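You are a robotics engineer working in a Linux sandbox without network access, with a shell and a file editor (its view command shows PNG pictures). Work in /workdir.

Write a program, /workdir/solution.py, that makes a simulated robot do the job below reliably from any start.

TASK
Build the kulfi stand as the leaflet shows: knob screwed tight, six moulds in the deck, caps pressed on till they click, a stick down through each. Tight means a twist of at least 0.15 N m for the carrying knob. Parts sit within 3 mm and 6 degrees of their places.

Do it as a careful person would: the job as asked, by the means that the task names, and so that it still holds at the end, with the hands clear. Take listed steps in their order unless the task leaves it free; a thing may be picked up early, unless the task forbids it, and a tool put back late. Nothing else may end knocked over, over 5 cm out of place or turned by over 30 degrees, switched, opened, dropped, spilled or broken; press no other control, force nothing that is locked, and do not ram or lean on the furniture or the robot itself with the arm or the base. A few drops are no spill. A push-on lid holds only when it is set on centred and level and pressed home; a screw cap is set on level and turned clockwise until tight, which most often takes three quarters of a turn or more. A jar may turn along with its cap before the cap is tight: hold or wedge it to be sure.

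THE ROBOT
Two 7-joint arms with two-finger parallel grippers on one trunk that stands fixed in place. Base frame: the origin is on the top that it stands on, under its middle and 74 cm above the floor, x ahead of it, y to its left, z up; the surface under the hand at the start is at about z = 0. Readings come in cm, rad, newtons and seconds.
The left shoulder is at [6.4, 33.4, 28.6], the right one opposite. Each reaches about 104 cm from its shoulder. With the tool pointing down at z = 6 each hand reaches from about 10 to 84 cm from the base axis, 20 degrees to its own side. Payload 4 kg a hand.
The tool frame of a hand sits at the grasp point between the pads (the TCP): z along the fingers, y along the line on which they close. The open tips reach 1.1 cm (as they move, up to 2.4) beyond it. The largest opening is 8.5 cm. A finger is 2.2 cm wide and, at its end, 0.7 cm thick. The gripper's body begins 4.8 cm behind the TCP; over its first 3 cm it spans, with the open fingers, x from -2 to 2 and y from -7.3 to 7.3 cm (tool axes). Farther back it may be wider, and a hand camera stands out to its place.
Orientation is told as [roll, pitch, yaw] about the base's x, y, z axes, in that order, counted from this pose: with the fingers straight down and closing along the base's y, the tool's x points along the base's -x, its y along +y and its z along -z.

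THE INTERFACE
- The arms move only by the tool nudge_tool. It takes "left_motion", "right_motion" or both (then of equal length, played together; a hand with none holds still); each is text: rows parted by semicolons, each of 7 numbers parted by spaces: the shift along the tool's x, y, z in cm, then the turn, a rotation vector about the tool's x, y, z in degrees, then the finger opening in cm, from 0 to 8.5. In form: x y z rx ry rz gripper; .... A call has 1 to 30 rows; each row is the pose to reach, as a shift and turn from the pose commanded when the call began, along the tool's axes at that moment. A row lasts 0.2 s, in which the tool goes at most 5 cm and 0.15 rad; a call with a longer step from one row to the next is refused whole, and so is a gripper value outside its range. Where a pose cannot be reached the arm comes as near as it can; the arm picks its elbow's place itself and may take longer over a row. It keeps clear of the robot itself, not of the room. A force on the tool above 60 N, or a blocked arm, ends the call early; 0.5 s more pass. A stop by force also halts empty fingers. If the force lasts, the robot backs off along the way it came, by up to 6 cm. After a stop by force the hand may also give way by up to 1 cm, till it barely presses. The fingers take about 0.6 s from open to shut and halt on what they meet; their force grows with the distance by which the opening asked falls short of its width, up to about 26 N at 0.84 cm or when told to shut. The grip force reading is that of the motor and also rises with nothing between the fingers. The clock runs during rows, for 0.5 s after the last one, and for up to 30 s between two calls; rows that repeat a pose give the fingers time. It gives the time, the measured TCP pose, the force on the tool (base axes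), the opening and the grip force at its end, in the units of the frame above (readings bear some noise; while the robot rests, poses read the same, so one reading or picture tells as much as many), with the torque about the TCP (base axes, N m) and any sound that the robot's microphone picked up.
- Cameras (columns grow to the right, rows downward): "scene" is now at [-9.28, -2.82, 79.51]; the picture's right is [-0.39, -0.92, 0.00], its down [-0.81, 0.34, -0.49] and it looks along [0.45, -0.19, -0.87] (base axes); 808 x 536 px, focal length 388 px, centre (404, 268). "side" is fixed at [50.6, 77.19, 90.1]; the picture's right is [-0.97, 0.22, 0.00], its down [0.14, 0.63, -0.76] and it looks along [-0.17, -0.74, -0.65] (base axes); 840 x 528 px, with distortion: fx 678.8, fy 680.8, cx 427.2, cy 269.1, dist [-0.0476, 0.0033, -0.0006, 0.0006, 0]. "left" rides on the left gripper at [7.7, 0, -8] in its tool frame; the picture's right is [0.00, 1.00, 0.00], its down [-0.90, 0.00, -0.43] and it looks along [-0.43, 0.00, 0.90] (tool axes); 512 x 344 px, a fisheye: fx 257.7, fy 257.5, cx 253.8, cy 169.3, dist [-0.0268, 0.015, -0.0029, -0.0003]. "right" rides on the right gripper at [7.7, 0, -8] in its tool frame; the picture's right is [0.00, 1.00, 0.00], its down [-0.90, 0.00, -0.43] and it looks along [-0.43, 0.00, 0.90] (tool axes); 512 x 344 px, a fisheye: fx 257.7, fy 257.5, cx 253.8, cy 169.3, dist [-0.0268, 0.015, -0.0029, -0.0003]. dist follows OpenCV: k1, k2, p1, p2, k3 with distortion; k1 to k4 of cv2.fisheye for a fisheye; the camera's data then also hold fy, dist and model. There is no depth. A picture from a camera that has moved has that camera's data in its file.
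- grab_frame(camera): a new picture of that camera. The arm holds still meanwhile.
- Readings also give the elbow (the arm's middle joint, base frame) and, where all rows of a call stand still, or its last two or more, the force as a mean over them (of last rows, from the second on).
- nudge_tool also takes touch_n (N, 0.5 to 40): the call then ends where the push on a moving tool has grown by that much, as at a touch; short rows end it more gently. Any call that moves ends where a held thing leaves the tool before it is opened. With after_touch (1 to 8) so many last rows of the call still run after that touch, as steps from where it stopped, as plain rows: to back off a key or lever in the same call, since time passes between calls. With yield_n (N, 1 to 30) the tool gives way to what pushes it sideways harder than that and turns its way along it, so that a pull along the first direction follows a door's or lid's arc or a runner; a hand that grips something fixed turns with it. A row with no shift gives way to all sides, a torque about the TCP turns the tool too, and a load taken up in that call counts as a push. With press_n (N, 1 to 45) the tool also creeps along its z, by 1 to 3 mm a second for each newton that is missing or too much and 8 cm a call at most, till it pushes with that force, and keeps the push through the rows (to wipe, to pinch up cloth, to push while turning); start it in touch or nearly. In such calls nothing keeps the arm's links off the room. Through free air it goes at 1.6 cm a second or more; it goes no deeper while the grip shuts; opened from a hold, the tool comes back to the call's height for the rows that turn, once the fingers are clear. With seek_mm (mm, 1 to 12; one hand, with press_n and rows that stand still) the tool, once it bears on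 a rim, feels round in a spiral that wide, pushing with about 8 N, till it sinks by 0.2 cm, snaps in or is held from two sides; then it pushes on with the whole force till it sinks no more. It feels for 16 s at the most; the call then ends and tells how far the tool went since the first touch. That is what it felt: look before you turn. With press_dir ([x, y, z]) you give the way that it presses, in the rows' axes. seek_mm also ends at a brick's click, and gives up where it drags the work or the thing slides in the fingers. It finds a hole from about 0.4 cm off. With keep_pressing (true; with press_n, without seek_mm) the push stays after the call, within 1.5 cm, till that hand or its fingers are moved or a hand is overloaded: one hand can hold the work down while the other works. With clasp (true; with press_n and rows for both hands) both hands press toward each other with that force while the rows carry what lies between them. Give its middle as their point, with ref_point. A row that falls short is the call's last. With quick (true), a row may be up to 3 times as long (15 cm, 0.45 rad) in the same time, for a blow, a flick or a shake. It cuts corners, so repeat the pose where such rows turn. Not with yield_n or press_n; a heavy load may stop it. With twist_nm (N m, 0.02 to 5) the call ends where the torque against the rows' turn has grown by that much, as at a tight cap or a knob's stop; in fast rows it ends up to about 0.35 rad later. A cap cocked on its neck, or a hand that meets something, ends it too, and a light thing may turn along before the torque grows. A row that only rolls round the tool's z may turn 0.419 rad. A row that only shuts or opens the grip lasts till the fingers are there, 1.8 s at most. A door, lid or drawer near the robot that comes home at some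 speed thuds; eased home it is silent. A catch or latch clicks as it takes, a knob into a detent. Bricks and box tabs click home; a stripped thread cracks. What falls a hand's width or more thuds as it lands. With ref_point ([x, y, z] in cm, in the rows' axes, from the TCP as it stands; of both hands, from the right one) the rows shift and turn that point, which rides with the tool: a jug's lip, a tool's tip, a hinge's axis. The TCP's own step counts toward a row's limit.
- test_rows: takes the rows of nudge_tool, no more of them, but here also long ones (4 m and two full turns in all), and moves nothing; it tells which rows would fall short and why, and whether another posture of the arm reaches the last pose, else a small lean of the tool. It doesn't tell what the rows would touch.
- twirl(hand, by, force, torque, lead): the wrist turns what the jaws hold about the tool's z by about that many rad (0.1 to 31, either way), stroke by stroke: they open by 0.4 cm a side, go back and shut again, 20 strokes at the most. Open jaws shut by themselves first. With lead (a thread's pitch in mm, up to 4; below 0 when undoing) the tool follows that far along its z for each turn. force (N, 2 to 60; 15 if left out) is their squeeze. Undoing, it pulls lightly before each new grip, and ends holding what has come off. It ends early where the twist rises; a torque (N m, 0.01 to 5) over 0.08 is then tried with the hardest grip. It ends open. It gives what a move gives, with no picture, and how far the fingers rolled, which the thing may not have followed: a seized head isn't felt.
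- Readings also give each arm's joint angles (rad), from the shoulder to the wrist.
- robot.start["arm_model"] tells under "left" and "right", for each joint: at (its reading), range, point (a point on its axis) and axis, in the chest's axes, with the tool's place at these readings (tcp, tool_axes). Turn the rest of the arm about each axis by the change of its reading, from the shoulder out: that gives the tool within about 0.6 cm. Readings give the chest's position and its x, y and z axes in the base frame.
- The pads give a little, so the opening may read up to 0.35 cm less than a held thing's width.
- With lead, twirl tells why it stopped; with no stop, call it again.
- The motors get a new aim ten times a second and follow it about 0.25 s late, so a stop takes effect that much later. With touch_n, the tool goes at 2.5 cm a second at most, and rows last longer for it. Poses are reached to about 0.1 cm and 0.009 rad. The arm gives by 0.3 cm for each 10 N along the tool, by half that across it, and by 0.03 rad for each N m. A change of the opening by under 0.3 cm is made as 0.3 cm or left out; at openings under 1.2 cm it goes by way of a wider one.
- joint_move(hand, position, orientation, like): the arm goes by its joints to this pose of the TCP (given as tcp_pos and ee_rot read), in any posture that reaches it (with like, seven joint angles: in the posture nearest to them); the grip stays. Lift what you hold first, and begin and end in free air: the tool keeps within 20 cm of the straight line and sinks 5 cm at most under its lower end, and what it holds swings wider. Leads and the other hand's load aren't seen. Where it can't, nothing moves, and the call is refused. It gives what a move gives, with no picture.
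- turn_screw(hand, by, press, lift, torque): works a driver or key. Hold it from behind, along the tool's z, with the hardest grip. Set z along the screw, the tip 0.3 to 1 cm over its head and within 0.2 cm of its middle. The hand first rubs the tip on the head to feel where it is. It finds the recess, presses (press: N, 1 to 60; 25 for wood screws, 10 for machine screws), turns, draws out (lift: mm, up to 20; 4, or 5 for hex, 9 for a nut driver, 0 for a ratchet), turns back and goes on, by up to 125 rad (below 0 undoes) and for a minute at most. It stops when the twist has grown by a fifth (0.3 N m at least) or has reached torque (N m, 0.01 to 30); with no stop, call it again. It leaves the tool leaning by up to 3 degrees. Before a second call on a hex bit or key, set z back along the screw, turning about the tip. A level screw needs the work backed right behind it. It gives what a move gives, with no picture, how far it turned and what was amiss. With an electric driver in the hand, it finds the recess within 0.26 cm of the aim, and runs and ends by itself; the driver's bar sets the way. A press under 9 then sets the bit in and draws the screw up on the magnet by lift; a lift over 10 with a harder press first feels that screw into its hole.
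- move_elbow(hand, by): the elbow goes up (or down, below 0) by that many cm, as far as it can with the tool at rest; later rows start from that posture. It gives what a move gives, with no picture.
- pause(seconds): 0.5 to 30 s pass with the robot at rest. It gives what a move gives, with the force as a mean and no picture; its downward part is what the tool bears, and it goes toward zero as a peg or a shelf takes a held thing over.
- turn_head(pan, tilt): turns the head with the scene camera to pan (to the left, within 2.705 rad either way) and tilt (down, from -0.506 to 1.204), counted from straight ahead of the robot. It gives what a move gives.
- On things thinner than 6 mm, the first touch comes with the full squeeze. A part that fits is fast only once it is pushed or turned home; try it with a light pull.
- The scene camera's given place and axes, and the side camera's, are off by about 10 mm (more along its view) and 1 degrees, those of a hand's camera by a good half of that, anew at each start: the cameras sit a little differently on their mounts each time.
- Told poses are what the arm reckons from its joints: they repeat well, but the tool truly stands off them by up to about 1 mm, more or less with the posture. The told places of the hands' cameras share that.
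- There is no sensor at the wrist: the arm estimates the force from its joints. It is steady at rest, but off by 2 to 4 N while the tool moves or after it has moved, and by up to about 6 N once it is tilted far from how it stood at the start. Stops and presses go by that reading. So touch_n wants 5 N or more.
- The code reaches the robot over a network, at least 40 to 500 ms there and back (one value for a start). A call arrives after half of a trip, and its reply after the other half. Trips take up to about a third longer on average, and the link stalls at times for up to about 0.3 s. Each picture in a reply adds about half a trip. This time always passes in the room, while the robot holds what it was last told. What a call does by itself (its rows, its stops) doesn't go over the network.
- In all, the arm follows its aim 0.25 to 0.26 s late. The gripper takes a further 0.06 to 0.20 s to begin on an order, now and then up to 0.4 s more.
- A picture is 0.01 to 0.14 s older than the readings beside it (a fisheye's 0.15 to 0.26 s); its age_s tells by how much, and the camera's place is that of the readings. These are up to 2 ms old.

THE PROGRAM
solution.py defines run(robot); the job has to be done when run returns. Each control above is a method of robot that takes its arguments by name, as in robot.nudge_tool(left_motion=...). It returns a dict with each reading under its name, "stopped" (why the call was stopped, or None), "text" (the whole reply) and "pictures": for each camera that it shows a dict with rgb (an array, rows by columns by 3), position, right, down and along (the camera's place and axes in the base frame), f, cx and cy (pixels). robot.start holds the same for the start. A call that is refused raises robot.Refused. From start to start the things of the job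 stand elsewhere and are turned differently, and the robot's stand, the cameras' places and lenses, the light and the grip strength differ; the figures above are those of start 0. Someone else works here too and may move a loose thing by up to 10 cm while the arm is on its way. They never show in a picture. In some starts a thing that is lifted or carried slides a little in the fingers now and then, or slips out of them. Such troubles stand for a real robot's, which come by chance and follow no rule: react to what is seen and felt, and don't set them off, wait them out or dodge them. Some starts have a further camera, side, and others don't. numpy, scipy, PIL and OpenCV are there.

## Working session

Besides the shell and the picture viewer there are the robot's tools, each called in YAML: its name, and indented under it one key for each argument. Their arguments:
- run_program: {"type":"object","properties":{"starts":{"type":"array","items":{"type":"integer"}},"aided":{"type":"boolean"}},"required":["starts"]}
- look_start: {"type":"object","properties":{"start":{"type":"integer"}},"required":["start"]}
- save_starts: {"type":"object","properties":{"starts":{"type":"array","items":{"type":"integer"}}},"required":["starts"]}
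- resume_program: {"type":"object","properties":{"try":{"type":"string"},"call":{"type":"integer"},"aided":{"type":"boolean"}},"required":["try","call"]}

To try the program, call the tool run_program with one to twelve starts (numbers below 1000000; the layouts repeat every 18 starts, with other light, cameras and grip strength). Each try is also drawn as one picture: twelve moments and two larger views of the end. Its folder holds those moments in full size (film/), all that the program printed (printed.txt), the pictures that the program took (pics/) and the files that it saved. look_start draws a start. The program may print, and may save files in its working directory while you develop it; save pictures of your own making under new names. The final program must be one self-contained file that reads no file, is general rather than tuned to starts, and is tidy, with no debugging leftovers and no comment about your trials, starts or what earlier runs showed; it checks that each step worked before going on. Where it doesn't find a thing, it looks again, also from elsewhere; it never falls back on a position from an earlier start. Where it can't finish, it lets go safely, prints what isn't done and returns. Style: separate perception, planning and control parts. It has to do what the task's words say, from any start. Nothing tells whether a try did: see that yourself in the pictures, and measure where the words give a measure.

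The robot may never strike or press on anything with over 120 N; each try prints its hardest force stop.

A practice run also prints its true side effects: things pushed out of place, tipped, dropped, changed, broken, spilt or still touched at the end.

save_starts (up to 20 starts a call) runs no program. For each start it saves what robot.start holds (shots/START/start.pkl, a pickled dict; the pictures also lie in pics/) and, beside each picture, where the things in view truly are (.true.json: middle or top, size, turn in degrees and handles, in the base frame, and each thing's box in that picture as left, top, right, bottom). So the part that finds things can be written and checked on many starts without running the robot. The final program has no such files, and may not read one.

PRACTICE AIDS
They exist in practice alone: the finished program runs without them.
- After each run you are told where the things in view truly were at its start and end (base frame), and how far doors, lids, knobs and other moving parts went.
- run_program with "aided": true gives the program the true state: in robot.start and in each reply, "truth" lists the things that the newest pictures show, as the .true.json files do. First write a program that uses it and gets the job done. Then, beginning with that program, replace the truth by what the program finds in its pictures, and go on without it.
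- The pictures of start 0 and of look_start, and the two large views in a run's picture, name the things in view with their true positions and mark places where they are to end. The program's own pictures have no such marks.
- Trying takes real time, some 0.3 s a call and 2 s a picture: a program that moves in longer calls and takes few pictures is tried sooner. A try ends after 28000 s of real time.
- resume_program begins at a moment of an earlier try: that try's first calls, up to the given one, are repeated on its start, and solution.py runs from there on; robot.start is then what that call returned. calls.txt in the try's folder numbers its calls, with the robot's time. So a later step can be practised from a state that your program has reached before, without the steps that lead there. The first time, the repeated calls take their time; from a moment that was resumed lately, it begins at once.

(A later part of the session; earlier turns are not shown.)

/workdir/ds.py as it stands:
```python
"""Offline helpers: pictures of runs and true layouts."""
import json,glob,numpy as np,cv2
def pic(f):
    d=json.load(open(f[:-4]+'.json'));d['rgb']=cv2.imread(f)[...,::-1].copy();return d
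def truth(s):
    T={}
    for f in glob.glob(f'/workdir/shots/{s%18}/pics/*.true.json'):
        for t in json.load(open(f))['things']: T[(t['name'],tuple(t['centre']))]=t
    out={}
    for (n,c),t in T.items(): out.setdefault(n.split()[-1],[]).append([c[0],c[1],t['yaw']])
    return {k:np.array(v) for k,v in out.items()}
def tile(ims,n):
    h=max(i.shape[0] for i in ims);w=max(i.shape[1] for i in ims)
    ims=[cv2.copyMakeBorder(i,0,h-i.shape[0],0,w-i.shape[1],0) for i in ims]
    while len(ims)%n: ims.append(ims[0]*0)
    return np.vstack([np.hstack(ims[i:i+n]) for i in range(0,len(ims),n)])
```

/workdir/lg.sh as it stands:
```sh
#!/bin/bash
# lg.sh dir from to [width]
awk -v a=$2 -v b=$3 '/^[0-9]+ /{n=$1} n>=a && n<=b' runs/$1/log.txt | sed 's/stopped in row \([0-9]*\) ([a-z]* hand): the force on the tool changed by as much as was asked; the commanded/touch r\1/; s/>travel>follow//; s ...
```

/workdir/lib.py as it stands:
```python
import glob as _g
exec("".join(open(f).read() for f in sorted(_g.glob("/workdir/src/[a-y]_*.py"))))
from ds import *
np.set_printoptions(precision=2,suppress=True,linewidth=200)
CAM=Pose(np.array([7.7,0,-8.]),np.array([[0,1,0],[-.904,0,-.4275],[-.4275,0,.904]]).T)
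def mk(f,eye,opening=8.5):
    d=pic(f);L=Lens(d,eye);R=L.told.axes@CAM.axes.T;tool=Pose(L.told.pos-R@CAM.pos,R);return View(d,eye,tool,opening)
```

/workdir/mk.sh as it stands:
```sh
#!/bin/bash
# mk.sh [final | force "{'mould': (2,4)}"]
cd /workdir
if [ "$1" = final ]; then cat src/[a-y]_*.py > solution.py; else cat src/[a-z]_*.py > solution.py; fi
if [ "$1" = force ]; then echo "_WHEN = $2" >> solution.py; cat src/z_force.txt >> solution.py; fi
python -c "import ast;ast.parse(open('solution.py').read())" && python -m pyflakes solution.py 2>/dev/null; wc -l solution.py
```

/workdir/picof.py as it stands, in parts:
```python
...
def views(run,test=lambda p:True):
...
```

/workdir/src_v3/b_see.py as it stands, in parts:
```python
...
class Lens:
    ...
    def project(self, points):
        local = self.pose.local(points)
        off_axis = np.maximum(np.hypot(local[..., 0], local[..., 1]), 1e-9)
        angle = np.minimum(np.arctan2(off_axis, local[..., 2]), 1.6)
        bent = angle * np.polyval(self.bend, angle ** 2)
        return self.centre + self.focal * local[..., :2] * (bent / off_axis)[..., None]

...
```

```bash
cd /workdir; for s in 30 34 36 40 41; do echo == $s; grep -B3 "!! Setback: the .* slipped" runs/018_start$s/log.txt | grep -v "^   #\|PIC\|^!!\|^--" | sed 's/work>//; s/fit_//; s/, /,/g; s/ q3.*STOP/ STOP/; s/ q3.*//' | cut -c1-190; done
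```

```text
== 30
164 344s mould>insert>sight>travel>follow>order r [43.69,-35.21,21.8] F [-0.0,0.0,-0.0] Mz 0.02 w 4.33
165 346s mould>insert>go>follow>order r [43.7,-35.41,16.9] F [0.0,0.0,-2.0] Mz 0.03 w 4.33
166 351s mould>insert>lower>slide>order r [43.77,-35.37,11.39] F [0.0,1.0,-1.0] Mz -0.17 w 0.0 STOP stopped in row 21 (right hand): the held thing left the tool; the commanded pose is now th
== 34
227 470s mould>fetch>pick>lower>slide>order r [27.7,18.53,8.63] F [2.0,-0.0,0.0] Mz 0.01 w 6.09
228 472s mould>fetch>pick>seize>set_fingers>order r [27.71,18.55,8.68] F [2.0,-0.0,0.0] Mz 0.01 w 4.32
229 474s mould>fetch>pick>rise>order r [27.69,18.5,11.68] F [-0.0,-1.0,-1.0] Mz -0.04 w 2.19 STOP stopped in row 2 (right hand): the held thing left the tool; the commanded pose is now the m
== 36
64 114s deck>fetch>pick>seize>set_fingers>order r [41.93,8.7,2.88] F [-0.0,-0.0,3.0] Mz 0.01 w 2.32
65 115s deck>fetch>pick>rise>order r [41.9,8.65,5.87] F [-0.0,1.0,-4.0] Mz -0.10 w 2.32
66 116s deck>insert>sight>measure>views_from>follow>order r [38.13,3.2,15.8] F [1.0,3.0,1.0] Mz -0.14 w 0.0 STOP stopped in row 5 (right hand): the held thing left the tool; the commanded po
288 500s mould>fetch>pick>seize>set_fingers>order r [18.1,1.89,8.68] F [-0.0,1.0,1.0] Mz -0.28 w 4.28
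289 501s mould>fetch>pick>rise>order r [18.07,1.85,11.71] F [0.0,1.0,-2.0] Mz -0.21 w 4.28
290 503s mould>insert>sight>measure>views_from>follow>order r [26.56,-2.66,17.73] F [0.0,1.0,-1.0] Mz -0.15 w 0.0 STOP stopped in row 8 (right hand): the held thing left the tool; the comman
== 40
187 385s mould>fetch>pick>seize>set_fingers>order r [26.51,8.04,8.74] F [-0.0,-2.0,0.0] Mz 0.33 w 4.27
188 386s mould>fetch>pick>rise>order r [26.53,8.03,11.76] F [0.0,-3.0,-1.0] Mz 0.17 w 4.27
189 388s mould>insert>sight>measure>views_from>follow>order r [33.84,-16.54,18.99] F [1.0,-0.0,1.0] Mz 0.15 w 0.0 STOP stopped in row 10 (right hand): the held thing left the tool; the comma
== 41
190 368s mould>fetch>pick>lower>slide>order r [24.6,-24.93,8.92] F [-1.0,1.0,2.0] Mz -0.04 w 5.98
191 370s mould>fetch>pick>seize>set_fingers>order r [24.6,-24.93,8.94] F [-1.0,1.0,2.0] Mz -0.04 w 4.35
192 372s mould>fetch>pick>rise>order r [24.59,-24.89,11.94] F [-1.0,3.0,0.0] Mz 0.08 w 0.0 STOP stopped in row 2 (right hand): the held thing left the tool; the commanded pose is now the mea
243 450s mould>fetch>pick>seize>set_fingers>order r [21.61,-34.52,8.93] F [-2.0,-1.0,0.0] Mz 0.12 w 4.25
244 450s mould>fetch>pick>rise>order r [21.66,-34.45,12.02] F [-2.0,3.0,-2.0] Mz 0.15 w 4.25
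245 452s mould>fetch>set_down>travel>follow>order r [32.37,-23.7,11.91] F [-2.0,0.0,-0.0] Mz 0.14 w 0.0 STOP stopped in row 6 (right hand): the held thing left the tool; the commanded pose i
```

```bash
cd /workdir; ./mk.sh force "{'knob':(1,),'mould':(2,5),'stick':(3,)}"
```

```text
2353 solution.py
```

run_program:
  starts: [0,2,4,6,8,9,10,11,13,14,15,16]

```text
start 0: the program ran to its end; ended at 1342 s after 802 calls; force stops 0; side effects: none; picture: runs/019_start0/film.png
truly, at the start (base frame, cm): kulfi stand base middle [37.8, -23.0, 4.4], turned -90.0 degrees; six-hole deck middle [48.6, 7.3, 1.1], turned -91.0 degrees; kulfi mould middle [7.6, -13.6, 4.3], turned -83.0 degrees; bamboo stick middle [47.2, -48.8, 7.4], turned 85.0 degrees; kulfi mould middle [47.4, -6.7, 4.3], turned -73.0 degrees; bamboo stick middle [46.8, -53.3, 7.4], turned 85.0 degrees; kulfi mould middle [9.5, 3.3, 4.3], turned 13.0 degrees; bamboo stick middle [46.4, -57.8, 7.4], turned 85.0 degrees; kulfi mould middle [32.0, 1.2, 4.3], turned -90.0 degrees; bamboo stick middle [51.2, -49.2, 7.4], turned 85.0 degrees; kulfi mould middle [39.9, -9.3, 4.3], turned 159.0 degrees; bamboo stick middle [50.8, -53.6, 7.4], turned 85.0 degrees; kulfi mould middle [25.9, -3.1, 4.3], turned -86.0 degrees; bamboo stick middle [50.4, -58.1, 7.4], turned 85.0 degrees; carrying knob middle [42.8, -39.5, 1.4], turned -77.0 degrees; mould cap middle [15.2, -24.1, 1.0], turned 163.0 degrees
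truly, at the end (base frame, cm): kulfi stand base middle [37.8, -22.9, 4.4], turned -90.0 degrees; six-hole deck middle [37.8, -22.9, 6.5], turned -117.0 degrees; kulfi mould middle [38.1, -29.4, 4.9], turned 142.0 degrees; bamboo stick middle [43.6, -25.9, 7.8], turned 118.0 degrees; kulfi mould middle [43.2, -19.3, 4.9], turned -86.0 degrees; bamboo stick middle [31.8, -33.6, 0.3], turned -122.0 degrees; kulfi mould middle [43.6, -25.9, 4.9], turned -73.0 degrees; bamboo stick middle [38.2, -29.4, 7.8], turned 120.0 degrees; kulfi mould middle [31.8, -19.9, 4.9], turned -139.0 degrees; bamboo stick middle [43.2, -19.4, 7.8], turned 147.0 degrees; kulfi mould middle [32.2, -26.4, 4.9], turned 144.0 degrees; bamboo stick middle [37.5, -16.4, 7.8], turned 148.0 degrees; kulfi mould middle [37.4, -16.3, 4.9], turned 165.0 degrees; bamboo stick middle [31.9, -19.9, 7.8], turned 139.0 degrees; carrying knob middle [37.8, -22.9, 9.0], turned 110.0 degrees; mould cap middle [32.2, -26.4, 9.4], turned 60.0 degrees
Setback: the knob DROP.
Setback: the mould DROP.
Setback: the right hand didn't get where it was sent.
Setback: the right hand can't reach the stand.
Setback: the mould DROP.
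Setback: the stick DROP.
Setback: the right arm can't get into its working posture.
Setback: the right arm can't get into its working posture.
Setback: the right arm can't get into its working posture.
Setback: the right arm can't get into its working posture.
Setback: the right arm can't get into its working posture.
Setback: the right arm can't get into its working posture.
Setback: the right arm can't get into its working posture.
Setback: the right arm can't get into its working posture.
GIVE UP stick the same step fails again and again
The kulfi stand is built.

start 2: the program ran to its end; ended at 292 s after 149 calls; force stops 0; side effects: none; picture: runs/019_start2/film.png
truly, at the start (base frame, cm): kulfi stand base middle [42.0, 0.9, 4.4], turned -1.0 degrees; six-hole deck middle [41.6, 33.4, 1.1], turned 94.0 degrees; kulfi mould middle [13.8, 8.1, 4.3], turned 149.0 degrees; bamboo stick middle [42.4, -17.7, 7.4], turned 92.0 degrees; kulfi mould middle [10.1, 22.1, 4.3], turned 158.0 degrees; bamboo stick middle [42.6, -22.2, 7.4], turned 92.0 degrees; kulfi mould middle [24.0, 38.3, 4.3], turned -9.0 degrees; bamboo stick middle [42.8, -26.7, 7.4], turned 92.0 degrees; kulfi mould middle [36.3, 18.6, 4.3], turned 132.0 degrees; bamboo stick middle [46.4, -17.5, 7.4], turned 92.0 degrees; kulfi mould middle [27.1, 7.6, 4.3], turned -106.0 degrees; bamboo stick middle [46.6, -22.0, 7.4], turned 92.0 degrees; kulfi mould middle [25.5, 14.7, 4.3], turned 85.0 degrees; bamboo stick middle [46.8, -26.5, 7.4], turned 92.0 degrees; carrying knob middle [31.1, -12.4, 1.4], turned 66.0 degrees; mould cap middle [25.7, -29.0, 1.0], turned 113.0 degrees
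truly, at the end (base frame, cm): kulfi stand base middle [42.0, 0.9, 4.4], turned -1.0 degrees; six-hole deck middle [42.1, 0.9, 6.5], turned 52.0 degrees; kulfi mould middle [13.8, 8.1, 4.3], turned 149.0 degrees; bamboo stick middle [42.4, -17.7, 7.4], turned 92.0 degrees; kulfi mould middle [10.1, 22.1, 4.3], turned 158.0 degrees; bamboo stick middle [42.6, -22.2, 7.4], turned 92.0 degrees; kulfi mould middle [24.0, 38.3, 4.3], turned -9.0 degrees; bamboo stick middle [42.8, -26.7, 7.4], turned 92.0 degrees; kulfi mould middle [36.3, 18.6, 4.3], turned 132.0 degrees; bamboo stick middle [46.4, -17.5, 7.4], turned 92.0 degrees; kulfi mould middle [27.1, 7.6, 4.3], turned -106.0 degrees; bamboo stick middle [46.6, -22.0, 7.4], turned 92.0 degrees; kulfi mould middle [25.5, 14.7, 4.3], turned 85.0 degrees; bamboo stick middle [46.8, -26.5, 7.4], turned 92.0 degrees; carrying knob middle [45.3, 26.4, 1.4], turned -138.0 degrees; mould cap middle [25.7, -29.0, 1.0], turned 113.0 degrees
Setback: the knob DROP.
GIVE UP knob no hand can get at a knob
Stopped: no hand can get at a knob. Not fitted: 1 x knob, 6 x mould, 6 x cap, 6 x stick.

start 4: the program ran to its end; ended at 1332 s after 760 calls; force stops 0; side effects: none; picture: runs/019_start4/film.png
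truly, at the start (base frame, cm): kulfi stand base middle [41.7, -30.2, 4.4], turned 166.0 degrees; six-hole deck middle [47.7, 1.3, 1.1], turned -92.0 degrees; kulfi mould middle [26.1, -17.3, 4.3], turned -158.0 degrees; bamboo stick middle [43.3, -45.6, 7.4], turned 92.0 degrees; kulfi mould middle [26.4, -26.3, 4.3], turned -97.0 degrees; bamboo stick middle [43.5, -50.1, 7.4], turned 92.0 degrees; kulfi mould middle [16.5, -13.7, 4.3], turned 152.0 degrees; bamboo stick middle [43.6, -54.6, 7.4], turned 92.0 degrees; kulfi mould middle [26.4, 7.9, 4.3], turned 44.0 degrees; bamboo stick middle [47.3, -45.5, 7.4], turned 92.0 degrees; kulfi mould middle [26.1, -5.1, 4.3], turned -60.0 degrees; bamboo stick middle [47.5, -50.0, 7.4], turned 92.0 degrees; kulfi mould middle [10.9, 0.0, 4.3], turned -112.0 degrees; bamboo stick middle [47.6, -54.5, 7.4], turned 92.0 degrees; carrying knob middle [25.8, -32.6, 1.4], turned 5.0 degrees; mould cap middle [27.0, -50.9, 1.0], turned -116.0 degrees
truly, at the end (base frame, cm): kulfi stand base middle [41.5, -30.1, 4.4], turned 165.0 degrees; six-hole deck middle [41.6, -30.1, 6.5], turned -128.0 degrees; kulfi mould middle [47.6, -27.5, 4.9], turned 175.0 degrees; bamboo stick middle [46.7, -34.1, 7.8], turned 121.0 degrees; kulfi mould middle [40.7, -36.7, 4.9], turned -174.0 degrees; bamboo stick middle [42.4, -23.6, 7.8], turned -127.0 degrees; kulfi mould middle [46.7, -34.1, 4.9], turned 75.0 degrees; bamboo stick middle [40.7, -36.6, 7.8], turned 114.0 degrees; kulfi mould middle [36.3, -26.1, 4.9], turned -31.0 degrees; bamboo stick middle [47.6, -27.6, 7.8], turned 115.0 degrees; kulfi mould middle [42.5, -23.6, 4.9], turned -171.0 degrees; bamboo stick middle [36.2, -26.0, 7.8], turned 138.0 degrees; kulfi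 mould middle [35.7, -32.6, 5.0], turned -128.0 degrees; bamboo stick middle [45.4, -32.1, 6.0], turned 105.0 degrees; carrying knob middle [41.5, -30.1, 9.0], turned 164.0 degrees; mould cap middle [47.6, -27.5, 9.4], turned -87.0 degrees
Setback: the knob DROP.
Setback: the mould DROP.
Setback: the mould DROP.
Setback: the stick DROP.
Setback: the stick didn't go in.
Setback: the stick isn't in its place.
GIVE UP stick no hand can get at a stick
The kulfi stand is built.

start 6: the program ran to its end; ended at 1466 s after 860 calls; force stops 0; side effects: none; picture: runs/019_start6/film.png
truly, at the start (base frame, cm): kulfi stand base middle [35.6, -6.0, 4.4], turned -88.0 degrees; six-hole deck middle [43.1, 27.2, 1.1], turned -93.0 degrees; kulfi mould middle [11.9, -0.5, 4.3], turned -129.0 degrees; bamboo stick middle [35.9, -27.4, 7.4], turned 98.0 degrees; kulfi mould middle [13.9, 20.3, 4.3], turned -56.0 degrees; bamboo stick middle [36.5, -31.9, 7.4], turned 98.0 degrees; kulfi mould middle [17.2, 13.0, 4.3], turned -72.0 degrees; bamboo stick middle [37.2, -36.3, 7.4], turned 98.0 degrees; kulfi mould middle [20.6, 0.0, 4.3], turned -126.0 degrees; bamboo stick middle [39.8, -26.8, 7.4], turned 98.0 degrees; kulfi mould middle [36.9, 9.5, 4.3], turned 88.0 degrees; bamboo stick middle [40.5, -31.3, 7.4], turned 98.0 degrees; kulfi mould middle [25.0, 19.6, 4.3], turned -167.0 degrees; bamboo stick middle [41.1, -35.7, 7.4], turned 98.0 degrees; carrying knob middle [44.8, 9.4, 1.4], turned -82.0 degrees; mould cap middle [11.0, -9.4, 1.0], turned 70.0 degrees
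truly, at the end (base frame, cm): kulfi stand base middle [35.6, -5.4, 4.4], turned -93.0 degrees; six-hole deck middle [35.7, -5.4, 6.5], turned -130.0 degrees; kulfi mould middle [29.4, -7.7, 4.9], turned -116.0 degrees; bamboo stick middle [40.6, -9.7, 7.8], turned 157.0 degrees; kulfi mould middle [34.5, -11.9, 4.9], turned -77.0 degrees; bamboo stick middle [30.6, -1.0, 7.8], turned 122.0 degrees; kulfi mould middle [30.6, -1.0, 4.9], turned -67.0 degrees; bamboo stick middle [36.7, 1.1, 7.8], turned 177.0 degrees; kulfi mould middle [41.8, -3.1, 4.9], turned 97.0 degrees; bamboo stick middle [41.8, -3.2, 7.8], turned 104.0 degrees; kulfi mould middle [40.6, -9.7, 4.9], turned 73.0 degrees; bamboo stick middle [34.6, -11.9, 7.8], turned 156.0 degrees; kulfi mould middle [36.8, 1.0, 4.9], turned -132.0 degrees; bamboo stick middle [29.5, -7.6, 7.8], turned 151.0 degrees; carrying knob middle [35.6, -5.4, 9.0], turned -48.0 degrees; mould cap middle [40.6, -9.7, 9.4], turned 48.0 degrees
Setback: the deck has slipped out of the fingers.
Setback: the deck has slipped out of the fingers.
Setback: the deck has slipped out of the fingers.
Setback: the knob DROP.
Setback: the mould DROP.
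Setback: the mould DROP.
Setback: the stick DROP.
The kulfi stand is built.

start 8: the program ran to its end; ended at 1098 s after 666 calls; force stops 0; side effects: none; picture: runs/019_start8/film.png
truly, at the start (base frame, cm): kulfi stand base middle [36.8, -29.0, 4.4], turned -91.0 degrees; six-hole deck middle [42.7, 2.4, 1.1], turned -97.0 degrees; kulfi mould middle [18.1, -18.2, 4.3], turned -157.0 degrees; bamboo stick middle [43.3, -49.4, 7.4], turned 95.0 degrees; kulfi mould middle [31.2, -12.6, 4.3], turned 130.0 degrees; bamboo stick middle [43.6, -53.9, 7.4], turned 95.0 degrees; kulfi mould middle [1.2, -12.7, 4.3], turned 7.0 degrees; bamboo stick middle [44.0, -58.4, 7.4], turned 95.0 degrees; kulfi mould middle [14.8, -36.5, 4.3], turned 74.0 degrees; bamboo stick middle [47.3, -49.1, 7.4], turned 95.0 degrees; kulfi mould middle [38.9, -12.3, 4.3], turned 81.0 degrees; bamboo stick middle [47.6, -53.6, 7.4], turned 95.0 degrees; kulfi mould middle [24.4, -0.3, 4.3], turned 86.0 degrees; bamboo stick middle [48.0, -58.0, 7.4], turned 95.0 degrees; carrying knob middle [55.8, -59.3, 1.4], turned 154.0 degrees; mould cap middle [27.5, -46.9, 1.0], turned 0.0 degrees
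truly, at the end (base frame, cm): kulfi stand base middle [36.8, -29.0, 4.4], turned -91.0 degrees; six-hole deck middle [36.8, -29.1, 6.5], turned -136.0 degrees; kulfi mould middle [30.3, -30.7, 4.9], turned -155.0 degrees; bamboo stick middle [43.3, -27.5, 7.8], turned 127.0 degrees; kulfi mould middle [38.6, -22.8, 4.9], turned 152.0 degrees; bamboo stick middle [34.9, -35.4, 7.8], turned 143.0 degrees; kulfi mould middle [41.3, -33.9, 4.9], turned -41.0 degrees; bamboo stick middle [30.3, -30.7, 7.8], turned 154.0 degrees; kulfi mould middle [34.9, -35.4, 4.9], turned 32.0 degrees; bamboo stick middle [41.2, -33.9, 7.8], turned 124.0 degrees; kulfi mould middle [43.2, -27.5, 4.9], turned 74.0 degrees; bamboo stick middle [38.6, -22.7, 7.8], turned 127.0 degrees; kulfi mould middle [32.2, -24.3, 4.9], turned 0.0 degrees; bamboo stick middle [32.2, -24.3, 7.8], turned 174.0 degrees; carrying knob middle [36.8, -29.0, 9.0], turned -77.0 degrees; mould cap middle [43.2, -27.5, 9.4], turned 74.0 degrees
Setback: the knob DROP.
Setback: the mould DROP.
Setback: the mould DROP.
Setback: the cap has slipped out of the fingers.
Setback: the stick DROP.
The kulfi stand is built.

start 9: the program ran to its end; ended at 1340 s after 791 calls; force stops 0; side effects: none; picture: runs/019_start9/film.png
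truly, at the start (base frame, cm): kulfi stand base middle [39.5, -9.2, 4.4], turned -86.0 degrees; six-hole deck middle [49.5, 23.2, 1.1], turned -89.0 degrees; kulfi mould middle [33.6, 9.8, 4.3], turned -12.0 degrees; bamboo stick middle [34.7, -32.4, 7.4], turned 100.0 degrees; kulfi mould middle [40.8, 6.4, 4.3], turned 6.0 degrees; bamboo stick middle [35.4, -36.8, 7.4], turned 100.0 degrees; kulfi mould middle [29.7, 21.7, 4.3], turned -106.0 degrees; bamboo stick middle [36.2, -41.3, 7.4], turned 100.0 degrees; kulfi mould middle [18.5, -7.0, 4.3], turned -6.0 degrees; bamboo stick middle [38.6, -31.7, 7.4], turned 100.0 degrees; kulfi mould middle [14.5, 6.0, 4.3], turned 66.0 degrees; bamboo stick middle [39.4, -36.1, 7.4], turned 100.0 degrees; kulfi mould middle [22.5, 10.3, 4.3], turned -11.0 degrees; bamboo stick middle [40.2, -40.6, 7.4], turned 100.0 degrees; carrying knob middle [46.4, -27.8, 1.4], turned 0.0 degrees; mould cap middle [15.2, -44.3, 1.0], turned 49.0 degrees
truly, at the end (base frame, cm): kulfi stand base middle [39.1, -9.3, 4.4], turned -89.0 degrees; six-hole deck middle [39.2, -9.3, 6.5], turned -128.0 degrees; kulfi mould middle [45.2, -6.7, 4.9], turned 48.0 degrees; bamboo stick middle [44.4, -13.3, 7.8], turned 161.0 degrees; kulfi mould middle [44.3, -13.3, 4.9], turned -16.0 degrees; bamboo stick middle [40.0, -2.9, 7.8], turned -158.0 degrees; kulfi mould middle [38.2, -15.8, 4.9], turned -148.0 degrees; bamboo stick middle [38.3, -15.8, 7.8], turned 141.0 degrees; kulfi mould middle [40.0, -2.8, 4.9], turned -5.0 degrees; bamboo stick middle [45.2, -6.7, 7.8], turned 129.0 degrees; kulfi mould middle [33.1, -11.8, 4.9], turned 10.0 degrees; bamboo stick middle [34.0, -5.3, 7.8], turned 162.0 degrees; kulfi mould middle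 [33.9, -5.2, 4.9], turned 91.0 degrees; bamboo stick middle [33.1, -11.8, 7.8], turned 161.0 degrees; carrying knob middle [39.1, -9.3, 9.0], turned -165.0 degrees; mould cap middle [33.9, -5.3, 9.4], turned 133.0 degrees
Setback: the knob DROP.
Setback: the mould DROP.
Setback: the mould DROP.
Setback: the stick DROP.
The kulfi stand is built.

start 10: the program ran to its end; ended at 216 s after 108 calls; force stops 0; side effects: none; picture: runs/019_start10/film.png
truly, at the start (base frame, cm): kulfi stand base middle [39.7, -54.1, 4.4], turned -170.0 degrees; six-hole deck middle [48.4, -17.3, 1.1], turned -97.0 degrees; kulfi mould middle [13.7, -20.9, 4.3], turned 14.0 degrees; bamboo stick middle [42.8, -70.5, 7.4], turned 90.0 degrees; kulfi mould middle [34.9, -33.0, 4.3], turned -53.0 degrees; bamboo stick middle [42.8, -75.0, 7.4], turned 90.0 degrees; kulfi mould middle [28.4, -13.4, 4.3], turned -6.0 degrees; bamboo stick middle [42.8, -79.5, 7.4], turned 90.0 degrees; kulfi mould middle [23.8, -28.7, 4.3], turned 108.0 degrees; bamboo stick middle [46.8, -70.5, 7.4], turned 90.0 degrees; kulfi mould middle [16.8, -7.5, 4.3], turned -136.0 degrees; bamboo stick middle [46.8, -75.0, 7.4], turned 90.0 degrees; kulfi mould middle [23.8, -42.8, 4.3], turned 114.0 degrees; bamboo stick middle [46.8, -79.5, 7.4], turned 90.0 degrees; carrying knob middle [46.9, -35.8, 1.4], turned -15.0 degrees; mould cap middle [26.4, -75.7, 1.0], turned 133.0 degrees
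truly, at the end (base frame, cm): kulfi stand base middle [39.7, -54.1, 4.4], turned -170.0 degrees; six-hole deck middle [39.7, -54.1, 6.5], turned -149.0 degrees; kulfi mould middle [13.7, -20.9, 4.3], turned 14.0 degrees; bamboo stick middle [42.8, -70.5, 7.4], turned 90.0 degrees; kulfi mould middle [34.9, -33.0, 4.3], turned -53.0 degrees; bamboo stick middle [42.8, -75.0, 7.4], turned 90.0 degrees; kulfi mould middle [28.4, -13.4, 4.3], turned -6.0 degrees; bamboo stick middle [42.8, -79.5, 7.4], turned 90.0 degrees; kulfi mould middle [23.8, -28.7, 4.3], turned 108.0 degrees; bamboo stick middle [46.8, -70.5, 7.4], turned 90.0 degrees; kulfi mould middle [16.8, -7.5, 4.3], turned -136.0 degrees; bamboo stick middle [46.8, -75.0, 7.4], turned 90.0 degrees; kulfi mould middle [23.8, -42.8, 4.3], turned 114.0 degrees; bamboo stick middle [46.8, -79.5, 7.4], turned 90.0 degrees; carrying knob middle [45.7, -36.1, 1.4], turned -15.0 degrees; mould cap middle [26.4, -75.7, 1.0], turned 133.0 degrees
Setback: the knob DROP.
GIVE UP knob no hand can get at a knob
Stopped: no hand can get at a knob. Not fitted: 1 x knob, 6 x mould, 6 x cap, 6 x stick.

start 11: the program ran to its end; ended at 1693 s after 977 calls; force stops 0; side effects: none; picture: runs/019_start11/film.png
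truly, at the start (base frame, cm): kulfi stand base middle [40.3, -20.8, 4.4], turned -87.0 degrees; six-hole deck middle [51.4, 13.1, 1.1], turned -94.0 degrees; kulfi mould middle [25.1, -24.6, 4.3], turned 179.0 degrees; bamboo stick middle [44.2, -37.1, 7.4], turned 99.0 degrees; kulfi mould middle [29.5, 4.2, 4.3], turned 32.0 degrees; bamboo stick middle [44.9, -41.5, 7.4], turned 99.0 degrees; kulfi mould middle [8.2, 18.5, 4.3], turned -173.0 degrees; bamboo stick middle [45.6, -46.0, 7.4], turned 99.0 degrees; kulfi mould middle [26.1, -34.8, 4.3], turned -122.0 degrees; bamboo stick middle [48.1, -36.5, 7.4], turned 99.0 degrees; kulfi mould middle [40.0, -3.5, 4.3], turned -23.0 degrees; bamboo stick middle [48.8, -40.9, 7.4], turned 99.0 degrees; kulfi mould middle [23.8, -7.0, 4.3], turned -173.0 degrees; bamboo stick middle [49.5, -45.4, 7.4], turned 99.0 degrees; carrying knob middle [13.4, -40.1, 1.4], turned -160.0 degrees; mould cap middle [25.4, -16.1, 1.0], turned 175.0 degrees
truly, at the end (base frame, cm): kulfi stand base middle [40.4, -20.8, 4.4], turned -87.0 degrees; six-hole deck middle [40.4, -20.8, 6.5], turned -123.0 degrees; kulfi mould middle [45.8, -24.4, 4.9], turned 134.0 degrees; bamboo stick middle [46.3, -17.8, 7.8], turned 127.0 degrees; kulfi mould middle [34.8, -17.1, 4.9], turned -33.0 degrees; bamboo stick middle [34.8, -17.0, 7.8], turned 139.0 degrees; kulfi mould middle [40.0, -27.3, 4.9], turned 80.0 degrees; bamboo stick middle [40.1, -27.3, 7.8], turned 150.0 degrees; kulfi mould middle [34.5, -23.6, 4.9], turned -61.0 degrees; bamboo stick middle [45.8, -24.4, 7.8], turned 139.0 degrees; kulfi mould middle [46.3, -17.8, 4.9], turned -45.0 degrees; bamboo stick middle [53.1, -34.6, 0.3], turned -17.0 degrees; kulfi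 mould middle [40.7, -14.1, 4.9], turned -117.0 degrees; bamboo stick middle [40.8, -14.2, 7.8], turned 144.0 degrees; carrying knob middle [40.4, -20.8, 9.0], turned 6.0 degrees; mould cap middle [45.8, -24.4, 9.4], turned -163.0 degrees
Setback: the knob DROP.
Setback: the knob isn't where it was.
Setback: the knob isn't where it was.
Setback: the knob isn't where it was.
Setback: the mould DROP.
Setback: the mould DROP.
Setback: the cap has slipped out of the fingers.
Setback: the stick DROP.
GIVE UP stick no hand can get at a stick
The kulfi stand is built.

start 13: the program ran to its end; ended at 1448 s after 803 calls; force stops 0; side effects: none; picture: runs/019_start13/film.png
truly, at the start (base frame, cm): kulfi stand base middle [37.8, -38.0, 4.4], turned -90.0 degrees; six-hole deck middle [47.8, -8.2, 1.1], turned -93.0 degrees; kulfi mould middle [19.4, -29.3, 4.3], turned -176.0 degrees; bamboo stick middle [46.9, -58.9, 7.4], turned 94.0 degrees; kulfi mould middle [29.7, -14.7, 4.3], turned -24.0 degrees; bamboo stick middle [47.2, -63.4, 7.4], turned 94.0 degrees; kulfi mould middle [12.4, -8.8, 4.3], turned -84.0 degrees; bamboo stick middle [47.5, -67.9, 7.4], turned 94.0 degrees; kulfi mould middle [22.6, -35.9, 4.3], turned 166.0 degrees; bamboo stick middle [50.9, -58.6, 7.4], turned 94.0 degrees; kulfi mould middle [43.5, -22.6, 4.3], turned 102.0 degrees; bamboo stick middle [51.2, -63.1, 7.4], turned 94.0 degrees; kulfi mould middle [30.7, -24.0, 4.3], turned -11.0 degrees; bamboo stick middle [51.5, -67.6, 7.4], turned 94.0 degrees; carrying knob middle [12.0, -42.4, 1.4], turned -128.0 degrees; mould cap middle [39.9, -62.1, 1.0], turned 71.0 degrees
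truly, at the end (base frame, cm): kulfi stand base middle [37.8, -38.0, 4.4], turned -90.0 degrees; six-hole deck middle [37.9, -38.0, 6.5], turned -132.0 degrees; kulfi mould middle [42.7, -42.4, 4.9], turned 155.0 degrees; bamboo stick middle [44.1, -35.9, 7.8], turned 122.0 degrees; kulfi mould middle [39.3, -31.5, 4.9], turned 45.0 degrees; bamboo stick middle [39.2, -31.5, 7.8], turned 41.0 degrees; kulfi mould middle [31.5, -40.0, 4.9], turned -175.0 degrees; bamboo stick middle [33.0, -33.5, 7.8], turned 133.0 degrees; kulfi mould middle [36.6, -44.4, 4.9], turned 109.0 degrees; bamboo stick middle [42.7, -42.4, 7.8], turned 121.0 degrees; kulfi mould middle [44.1, -36.0, 4.9], turned 82.0 degrees; bamboo stick middle [36.6, -44.5, 7.8], turned 163.0 degrees; kulfi mould middle [33.0, -33.6, 4.9], turned -135.0 degrees; bamboo stick middle [31.6, -40.0, 7.8], turned 143.0 degrees; carrying knob middle [37.8, -38.0, 9.0], turned 4.0 degrees; mould cap middle [33.0, -33.6, 9.4], turned -74.0 degrees
Setback: the knob DROP.
Setback: the mould DROP.
Setback: the mould DROP.
Setback: the stick DROP.
Setback: the stick couldn't be gripped.
Setback: the stick couldn't be gripped.
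Setback: the stick has slipped out of the fingers.
The kulfi stand is built.

start 14: the program ran to its end; ended at 175 s after 90 calls; force stops 0; side effects: none; picture: runs/019_start14/film.png
truly, at the start (base frame, cm): kulfi stand base middle [41.0, -25.0, 4.4], turned -82.0 degrees; six-hole deck middle [43.0, 0.1, 1.1], turned -62.0 degrees; kulfi mould middle [17.5, -13.6, 4.3], turned -32.0 degrees; bamboo stick middle [38.3, -40.5, 7.4], turned 76.0 degrees; kulfi mould middle [13.6, -24.4, 4.3], turned 48.0 degrees; bamboo stick middle [37.2, -44.8, 7.4], turned 76.0 degrees; kulfi mould middle [26.2, -34.1, 4.3], turned -71.0 degrees; bamboo stick middle [36.1, -49.2, 7.4], turned 76.0 degrees; kulfi mould middle [24.0, 0.9, 4.3], turned -113.0 degrees; bamboo stick middle [42.2, -41.4, 7.4], turned 76.0 degrees; kulfi mould middle [21.3, -25.9, 4.3], turned -175.0 degrees; bamboo stick middle [41.1, -45.8, 7.4], turned 76.0 degrees; kulfi mould middle [15.4, 7.6, 4.3], turned 135.0 degrees; bamboo stick middle [40.0, -50.2, 7.4], turned 76.0 degrees; carrying knob middle [49.4, -47.6, 1.4], turned -13.0 degrees; mould cap middle [16.1, -38.1, 1.0], turned -115.0 degrees
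truly, at the end (base frame, cm): kulfi stand base middle [41.0, -25.0, 4.4], turned -82.0 degrees; six-hole deck middle [41.1, -25.0, 6.5], turned -94.0 degrees; kulfi mould middle [17.5, -13.6, 4.3], turned -32.0 degrees; bamboo stick middle [38.3, -40.5, 7.4], turned 76.0 degrees; kulfi mould middle [13.6, -24.4, 4.3], turned 48.0 degrees; bamboo stick middle [37.2, -44.8, 7.4], turned 76.0 degrees; kulfi mould middle [26.2, -34.1, 4.3], turned -71.0 degrees; bamboo stick middle [36.1, -49.2, 7.4], turned 76.0 degrees; kulfi mould middle [24.0, 0.9, 4.3], turned -113.0 degrees; bamboo stick middle [42.2, -41.4, 7.4], turned 76.0 degrees; kulfi mould middle [21.3, -25.9, 4.3], turned -175.0 degrees; bamboo stick middle [41.1, -45.8, 7.4], turned 76.0 degrees; kulfi mould middle [15.4, 7.6, 4.3], turned 135.0 degrees; bamboo stick middle [40.0, -50.2, 7.4], turned 76.0 degrees; carrying knob middle [50.3, -40.9, 1.4], turned -7.0 degrees; mould cap middle [16.1, -38.1, 1.0], turned -115.0 degrees
Setback: the knob DROP.
GIVE UP knob no hand can get at a knob
Stopped: no hand can get at a knob. Not fitted: 1 x knob, 6 x mould, 6 x cap, 6 x stick.

start 15: the program ran to its end; ended at 1749 s after 836 calls; force stops 0; side effects: none; picture: runs/019_start15/film.png
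truly, at the start (base frame, cm): kulfi stand base middle [37.8, -18.0, 4.4], turned -90.0 degrees; six-hole deck middle [46.8, 11.5, 1.1], turned -90.0 degrees; kulfi mould middle [21.3, -14.2, 4.3], turned -147.0 degrees; bamboo stick middle [40.9, -40.5, 7.4], turned 80.0 degrees; kulfi mould middle [20.0, -3.5, 4.3], turned -162.0 degrees; bamboo stick middle [40.1, -44.9, 7.4], turned 80.0 degrees; kulfi mould middle [9.6, 7.2, 4.3], turned -125.0 degrees; bamboo stick middle [39.3, -49.3, 7.4], turned 80.0 degrees; kulfi mould middle [30.6, 5.3, 4.3], turned -152.0 degrees; bamboo stick middle [44.8, -41.2, 7.4], turned 80.0 degrees; kulfi mould middle [32.7, 18.0, 4.3], turned -54.0 degrees; bamboo stick middle [44.0, -45.6, 7.4], turned 80.0 degrees; kulfi mould middle [11.6, 16.5, 4.3], turned -19.0 degrees; bamboo stick middle [43.3, -50.0, 7.4], turned 80.0 degrees; carrying knob middle [55.3, -46.3, 1.4], turned 162.0 degrees; mould cap middle [16.5, -34.8, 1.0], turned -80.0 degrees
truly, at the end (base frame, cm): kulfi stand base middle [37.6, -17.9, 4.4], turned -93.0 degrees; six-hole deck middle [37.6, -17.8, 6.5], turned -116.0 degrees; kulfi mould middle [43.4, -20.7, 4.9], turned 157.0 degrees; bamboo stick middle [43.5, -20.8, 7.8], turned 111.0 degrees; kulfi mould middle [37.2, -11.3, 4.9], turned 76.0 degrees; bamboo stick middle [37.9, -24.4, 7.8], turned -21.0 degrees; kulfi mould middle [32.0, -21.5, 4.9], turned 18.0 degrees; bamboo stick middle [37.2, -11.2, 7.8], turned 129.0 degrees; kulfi mould middle [43.1, -14.2, 4.9], turned -111.0 degrees; bamboo stick middle [43.1, -14.2, 7.8], turned 84.0 degrees; kulfi mould middle [31.6, -14.9, 4.9], turned 142.0 degrees; bamboo stick middle [31.7, -14.9, 7.8], turned 169.0 degrees; kulfi mould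 middle [37.9, -24.4, 4.9], turned -42.0 degrees; bamboo stick middle [32.1, -21.5, 7.8], turned 116.0 degrees; carrying knob middle [37.6, -17.9, 9.0], turned -66.0 degrees; mould cap middle [31.6, -14.9, 9.4], turned -11.0 degrees
Setback: the knob DROP.
Setback: the mould DROP.
Setback: the mould DROP.
Setback: the mould has slipped out of the fingers.
Setback: the stick DROP.
The kulfi stand is built.

start 16: the program ran to its end; ended at 190 s after 94 calls; force stops 0; side effects: none; picture: runs/019_start16/film.png
truly, at the start (base frame, cm): kulfi stand base middle [41.2, -14.3, 4.4], turned 95.0 degrees; six-hole deck middle [48.5, 12.2, 1.1], turned -92.0 degrees; kulfi mould middle [31.5, 4.5, 4.3], turned -117.0 degrees; bamboo stick middle [42.6, -35.9, 7.4], turned 100.0 degrees; kulfi mould middle [19.2, -10.8, 4.3], turned -15.0 degrees; bamboo stick middle [43.4, -40.3, 7.4], turned 100.0 degrees; kulfi mould middle [13.7, 3.1, 4.3], turned -69.0 degrees; bamboo stick middle [44.1, -44.8, 7.4], turned 100.0 degrees; kulfi mould middle [13.5, -20.8, 4.3], turned -144.0 degrees; bamboo stick middle [46.6, -35.2, 7.4], turned 100.0 degrees; kulfi mould middle [23.9, 0.7, 4.3], turned -93.0 degrees; bamboo stick middle [47.3, -39.7, 7.4], turned 100.0 degrees; kulfi mould middle [27.7, 18.6, 4.3], turned 167.0 degrees; bamboo stick middle [48.1, -44.1, 7.4], turned 100.0 degrees; carrying knob middle [21.2, -27.1, 1.4], turned 75.0 degrees; mould cap middle [31.7, -30.3, 1.0], turned 144.0 degrees
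truly, at the end (base frame, cm): kulfi stand base middle [41.2, -14.3, 4.4], turned 95.0 degrees; six-hole deck middle [41.3, -14.2, 6.5], turned -115.0 degrees; kulfi mould middle [31.5, 4.5, 4.3], turned -117.0 degrees; bamboo stick middle [42.6, -35.9, 7.4], turned 100.0 degrees; kulfi mould middle [19.2, -10.8, 4.3], turned -15.0 degrees; bamboo stick middle [43.4, -40.3, 7.4], turned 100.0 degrees; kulfi mould middle [13.7, 3.1, 4.3], turned -69.0 degrees; bamboo stick middle [44.1, -44.8, 7.4], turned 100.0 degrees; kulfi mould middle [13.5, -20.8, 4.3], turned -144.0 degrees; bamboo stick middle [46.6, -35.2, 7.4], turned 100.0 degrees; kulfi mould middle [23.9, 0.7, 4.3], turned -93.0 degrees; bamboo stick middle [47.3, -39.7, 7.4], turned 100.0 degrees; kulfi mould middle [27.7, 18.6, 4.3], turned 167.0 degrees; bamboo stick middle [48.1, -44.1, 7.4], turned 100.0 degrees; carrying knob middle [30.9, -21.3, 1.5], turned 13.0 degrees; mould cap middle [31.7, -30.3, 1.0], turned 144.0 degrees
Setback: the knob DROP.
GIVE UP knob no hand can get at a knob
Stopped: no hand can get at a knob. Not fitted: 1 x knob, 6 x mould, 6 x cap, 6 x stick.
```

```bash
cd /workdir; for s in 2 10 14 16 11; do echo == $s; ./lg.sh 019_start$s 60 ${N:-200} 230 | grep "#\s*\(plan\|push\|track\|recog\|follow\|transfer\|DROP\)\|!!\|test:" | sed -n '/DROP/,$p' | uniq | head -14; done
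```

```text
== 2
   # DROP knob mid [33.66,-10.85,8.59] axis [-0,-0,1]
!! Setback: the knob DROP.
   # recognise None
   # follow score 0.92 [35.46,-7.1,1.29] [0.48,0.87,-0.05]
   # track knob mid [35.46,-7.2,1.5] axis [0.5,0.87,0] astray
   # plan NONE
   # push knob mid [35.46,-7.2,1.5] axis [0.5,0.87,0] astray left from [35.11,-7.81,5.37] lean -0.00 by [-3.5,-6.06,0] DRAG
91 knob>push>approach>can_follow>order test: left hand would fall short: row 14,15 (row 14: joint 6,7 at its end (1 is at the shoulder); short by 0.3 cm and 1.082 rad; another posture of the arm reaches the last pose)
   # plan NONE
   # push knob mid [35.46,-7.2,1.5] axis [0.5,0.87,0] astray right from [35.11,-7.81,5.37] lean 0.00 by [-3.5,-6.06,0] DRAG
   # recognise None
   # follow score 0.95 [32.33,-13.34,1.17] [-0.49,-0.87,-0.1]
   # track knob mid [32.43,-13.34,1.5] axis [-0.5,-0.87,0] astray
   # plan knob mid [32.43,-13.34,1.5] axis [-0.5,-0.87,0] astray cost 0.2 left at [32.1,-13.91,2.73] twist -1.0 lean -0.25 griplean 1.32 foot [-1.69,0,1.7] stop ([45.7,27.01,2.06],1.32)
== 10
   # DROP knob mid [46.45,-42.66,12.13] axis [0,-0,1]
!! Setback: the knob DROP.
   # recognise None
   # follow score 1.24 [45.93,-39.86,1.2] [0.06,-0.01,-1]
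   # track knob mid [45.93,-39.76,1.45] axis [0,0,-1] astray
   # plan NONE
   # push knob mid [45.93,-39.76,1.45] axis [0,0,-1] astray right from [45.93,-42.56,2.52] lean 0.00 by [0,3.9,0]
   # recognise None
   # follow score 1.19 [45.77,-35.98,1.14] [0.03,0.07,-1]
   # track knob mid [45.77,-36.08,1.45] axis [0,0,-1] astray
   # plan NONE
   # push NONE
!! GIVE UP knob no hand can get at a knob
!! Stopped: no hand can get at a knob. Not fitted: 1 x knob,6 x mould,6 x cap,6 x stick.
== 14
   # DROP knob mid [49.44,-47.64,5.94] axis [-0,0,1]
!! Setback: the knob DROP.
   # recognise None
   # follow score 1.29 [50.48,-40.85,1.19] [0.07,-0.03,-1]
   # track knob mid [50.48,-40.85,1.45] axis [0,0,-1] astray
   # plan NONE
   # push NONE
!! GIVE UP knob no hand can get at a knob
!! Stopped: no hand can get at a knob. Not fitted: 1 x knob,6 x mould,6 x cap,6 x stick.
== 16
   # DROP knob mid [29.14,-20.71,10.38] axis [-0,0,1]
!! Setback: the knob DROP.
   # recognise None
   # follow score 0.96 [31,-21.38,1.25] [0.29,-0.95,-0.1]
   # track knob mid [30.9,-21.38,1.5] axis [0.26,-0.97,0] astray
   # plan NONE
   # push NONE
!! GIVE UP knob no hand can get at a knob
!! Stopped: no hand can get at a knob. Not fitted: 1 x knob,6 x mould,6 x cap,6 x stick.
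== 11
   # DROP knob mid [13.53,-40.01,10.47] axis [-0,0,1]
!! Setback: the knob DROP.
   # recognise None
   # follow score 0.89 [13.52,-39.86,1.11] [-0.04,-0.14,0.99]
   # track knob mid [13.72,-39.86,1.4] axis [0,0,1]
   # transfer knob mid [13.72,-39.86,1.4] axis [0,0,1] cost 7.1 right at [14.09,-40.2,3.34] twist 0.0 lean -0.50 griplean -0.50 foot [1.16,-0,3.17] stop ([14.94,-0.5,3.34],-0.5)
!! Setback: the knob isn't where it was.
   # recognise None
   # follow score 0.85 [13.58,-39.86,1.15] [-0.04,-0.2,0.98]
   # track knob mid [13.68,-39.86,1.4] axis [0,0,1]
   # transfer knob mid [13.68,-39.86,1.4] axis [0,0,1] cost 7.1 right at [14.05,-40.2,3.34] twist 0.0 lean -0.50 griplean -0.50 foot [1.16,-0,3.17] stop ([14.94,-0.5,3.34],-0.5)
!! Setback: the knob isn't where it was.
   # recognise None
   # follow score 0.87 [13.57,-39.86,1.13] [-0.09,-0.16,0.98]
```

```bash
cd /workdir; ./lg.sh 019_start2 115 200 230 | grep "#\s*\(plan\|push\|track\|recog\|follow\|transfer\|DROP\)\|!!\|test:" | tail -7; cat > t_crop.py <<'E'
from lib import *
from picof import picof,views
def crops(run,lo,hi,p,half=28,n=5):
    out=[]
    for q,v in views(run,lambda q:lo<=q['call']<=hi):
        c=v.lens.project(np.array(p)).round().astype(int);im=cv2.imread(q['f'])
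        im=cv2.copyMakeBorder(im,200,200,200,200,cv2.BORDER_CONSTANT);c=(c+200).clip(half,[900-half,740-half])
        cr=im[c[1]-half:c[1]+half,c[0]-half:c[0]+half].astype(float)
        cr=(255*(cr/255)**.6).astype(np.uint8)
        out.append(cv2.resize(cr,(224,224),interpolation=cv2.INTER_CUBIC))
    out=out[-n:]
    return np.hstack(out+[out[0]*0]*(n-len(out)))
if __name__=='__main__':
    rows=[crops(a.split(':')[0],*map(int,a.split(':')[1:3]),eval(a.split(':')[3])) for a in sys.argv[1:]]
    cv2.imwrite('v/a.png',np.vstack(rows))
E
python t_crop.py 019_start2:120:149:45.3,26.4,1.4 019_start10:85:108:45.7,-36.1,1.4 019_start14:70:90:50.3,-40.9,1.4 019_start16:70:94:30.9,-21.3,1.4
```

```text
   # recognise None
   # follow score 1.23 [45.42,26.52,1.16] [0,0.06,-1]
   # track knob mid [45.32,26.52,1.45] axis [0,0,-1] astray
   # plan NONE
   # push NONE
!! GIVE UP knob no hand can get at a knob
!! Stopped: no hand can get at a knob. Not fitted: 1 x knob,6 x mould,6 x cap,6 x stick.Traceback (most recent call last):
  File "/workdir/t_crop.py", line 14, in <module>
    rows=[crops(a.split(':')[0],*map(int,a.split(':')[1:3]),eval(a.split(':')[3])) for a in sys.argv[1:]]
                                                                                            ^^^
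NameError: name 'sys' is not defined. Did you forget to import 'sys'?
```

View /workdir/v/a.png

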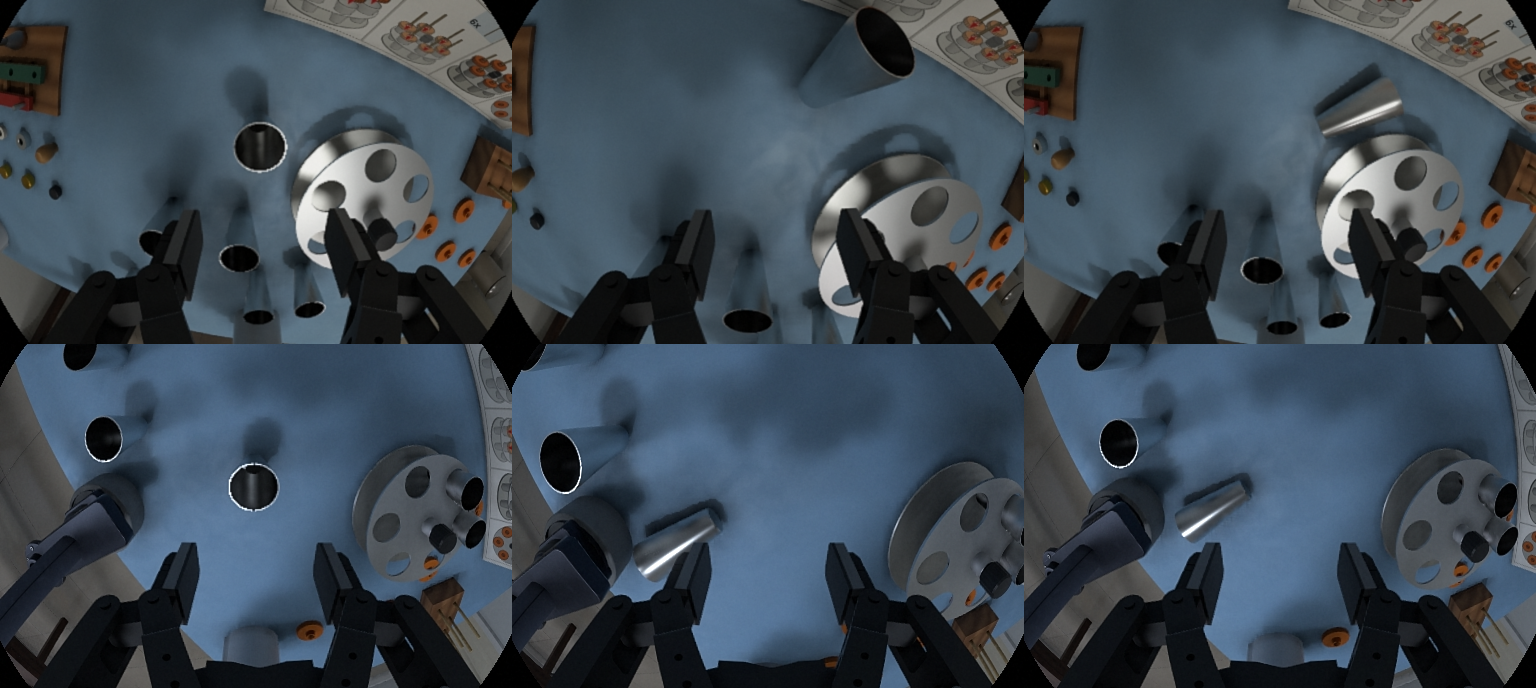

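```bash
cd /workdir; sed -i '1i import sys' t_crop.py; python t_crop.py 019_start2:120:149:45.3,26.4,1.4 019_start10:85:108:45.7,-36.1,1.4 019_start14:70:90:50.3,-40.9,1.4 019_start16:70:94:30.9,-21.3,1.4 019_start11:78:92:13.6,-39.9,1.4 && echo ok
```

```text
ok
```

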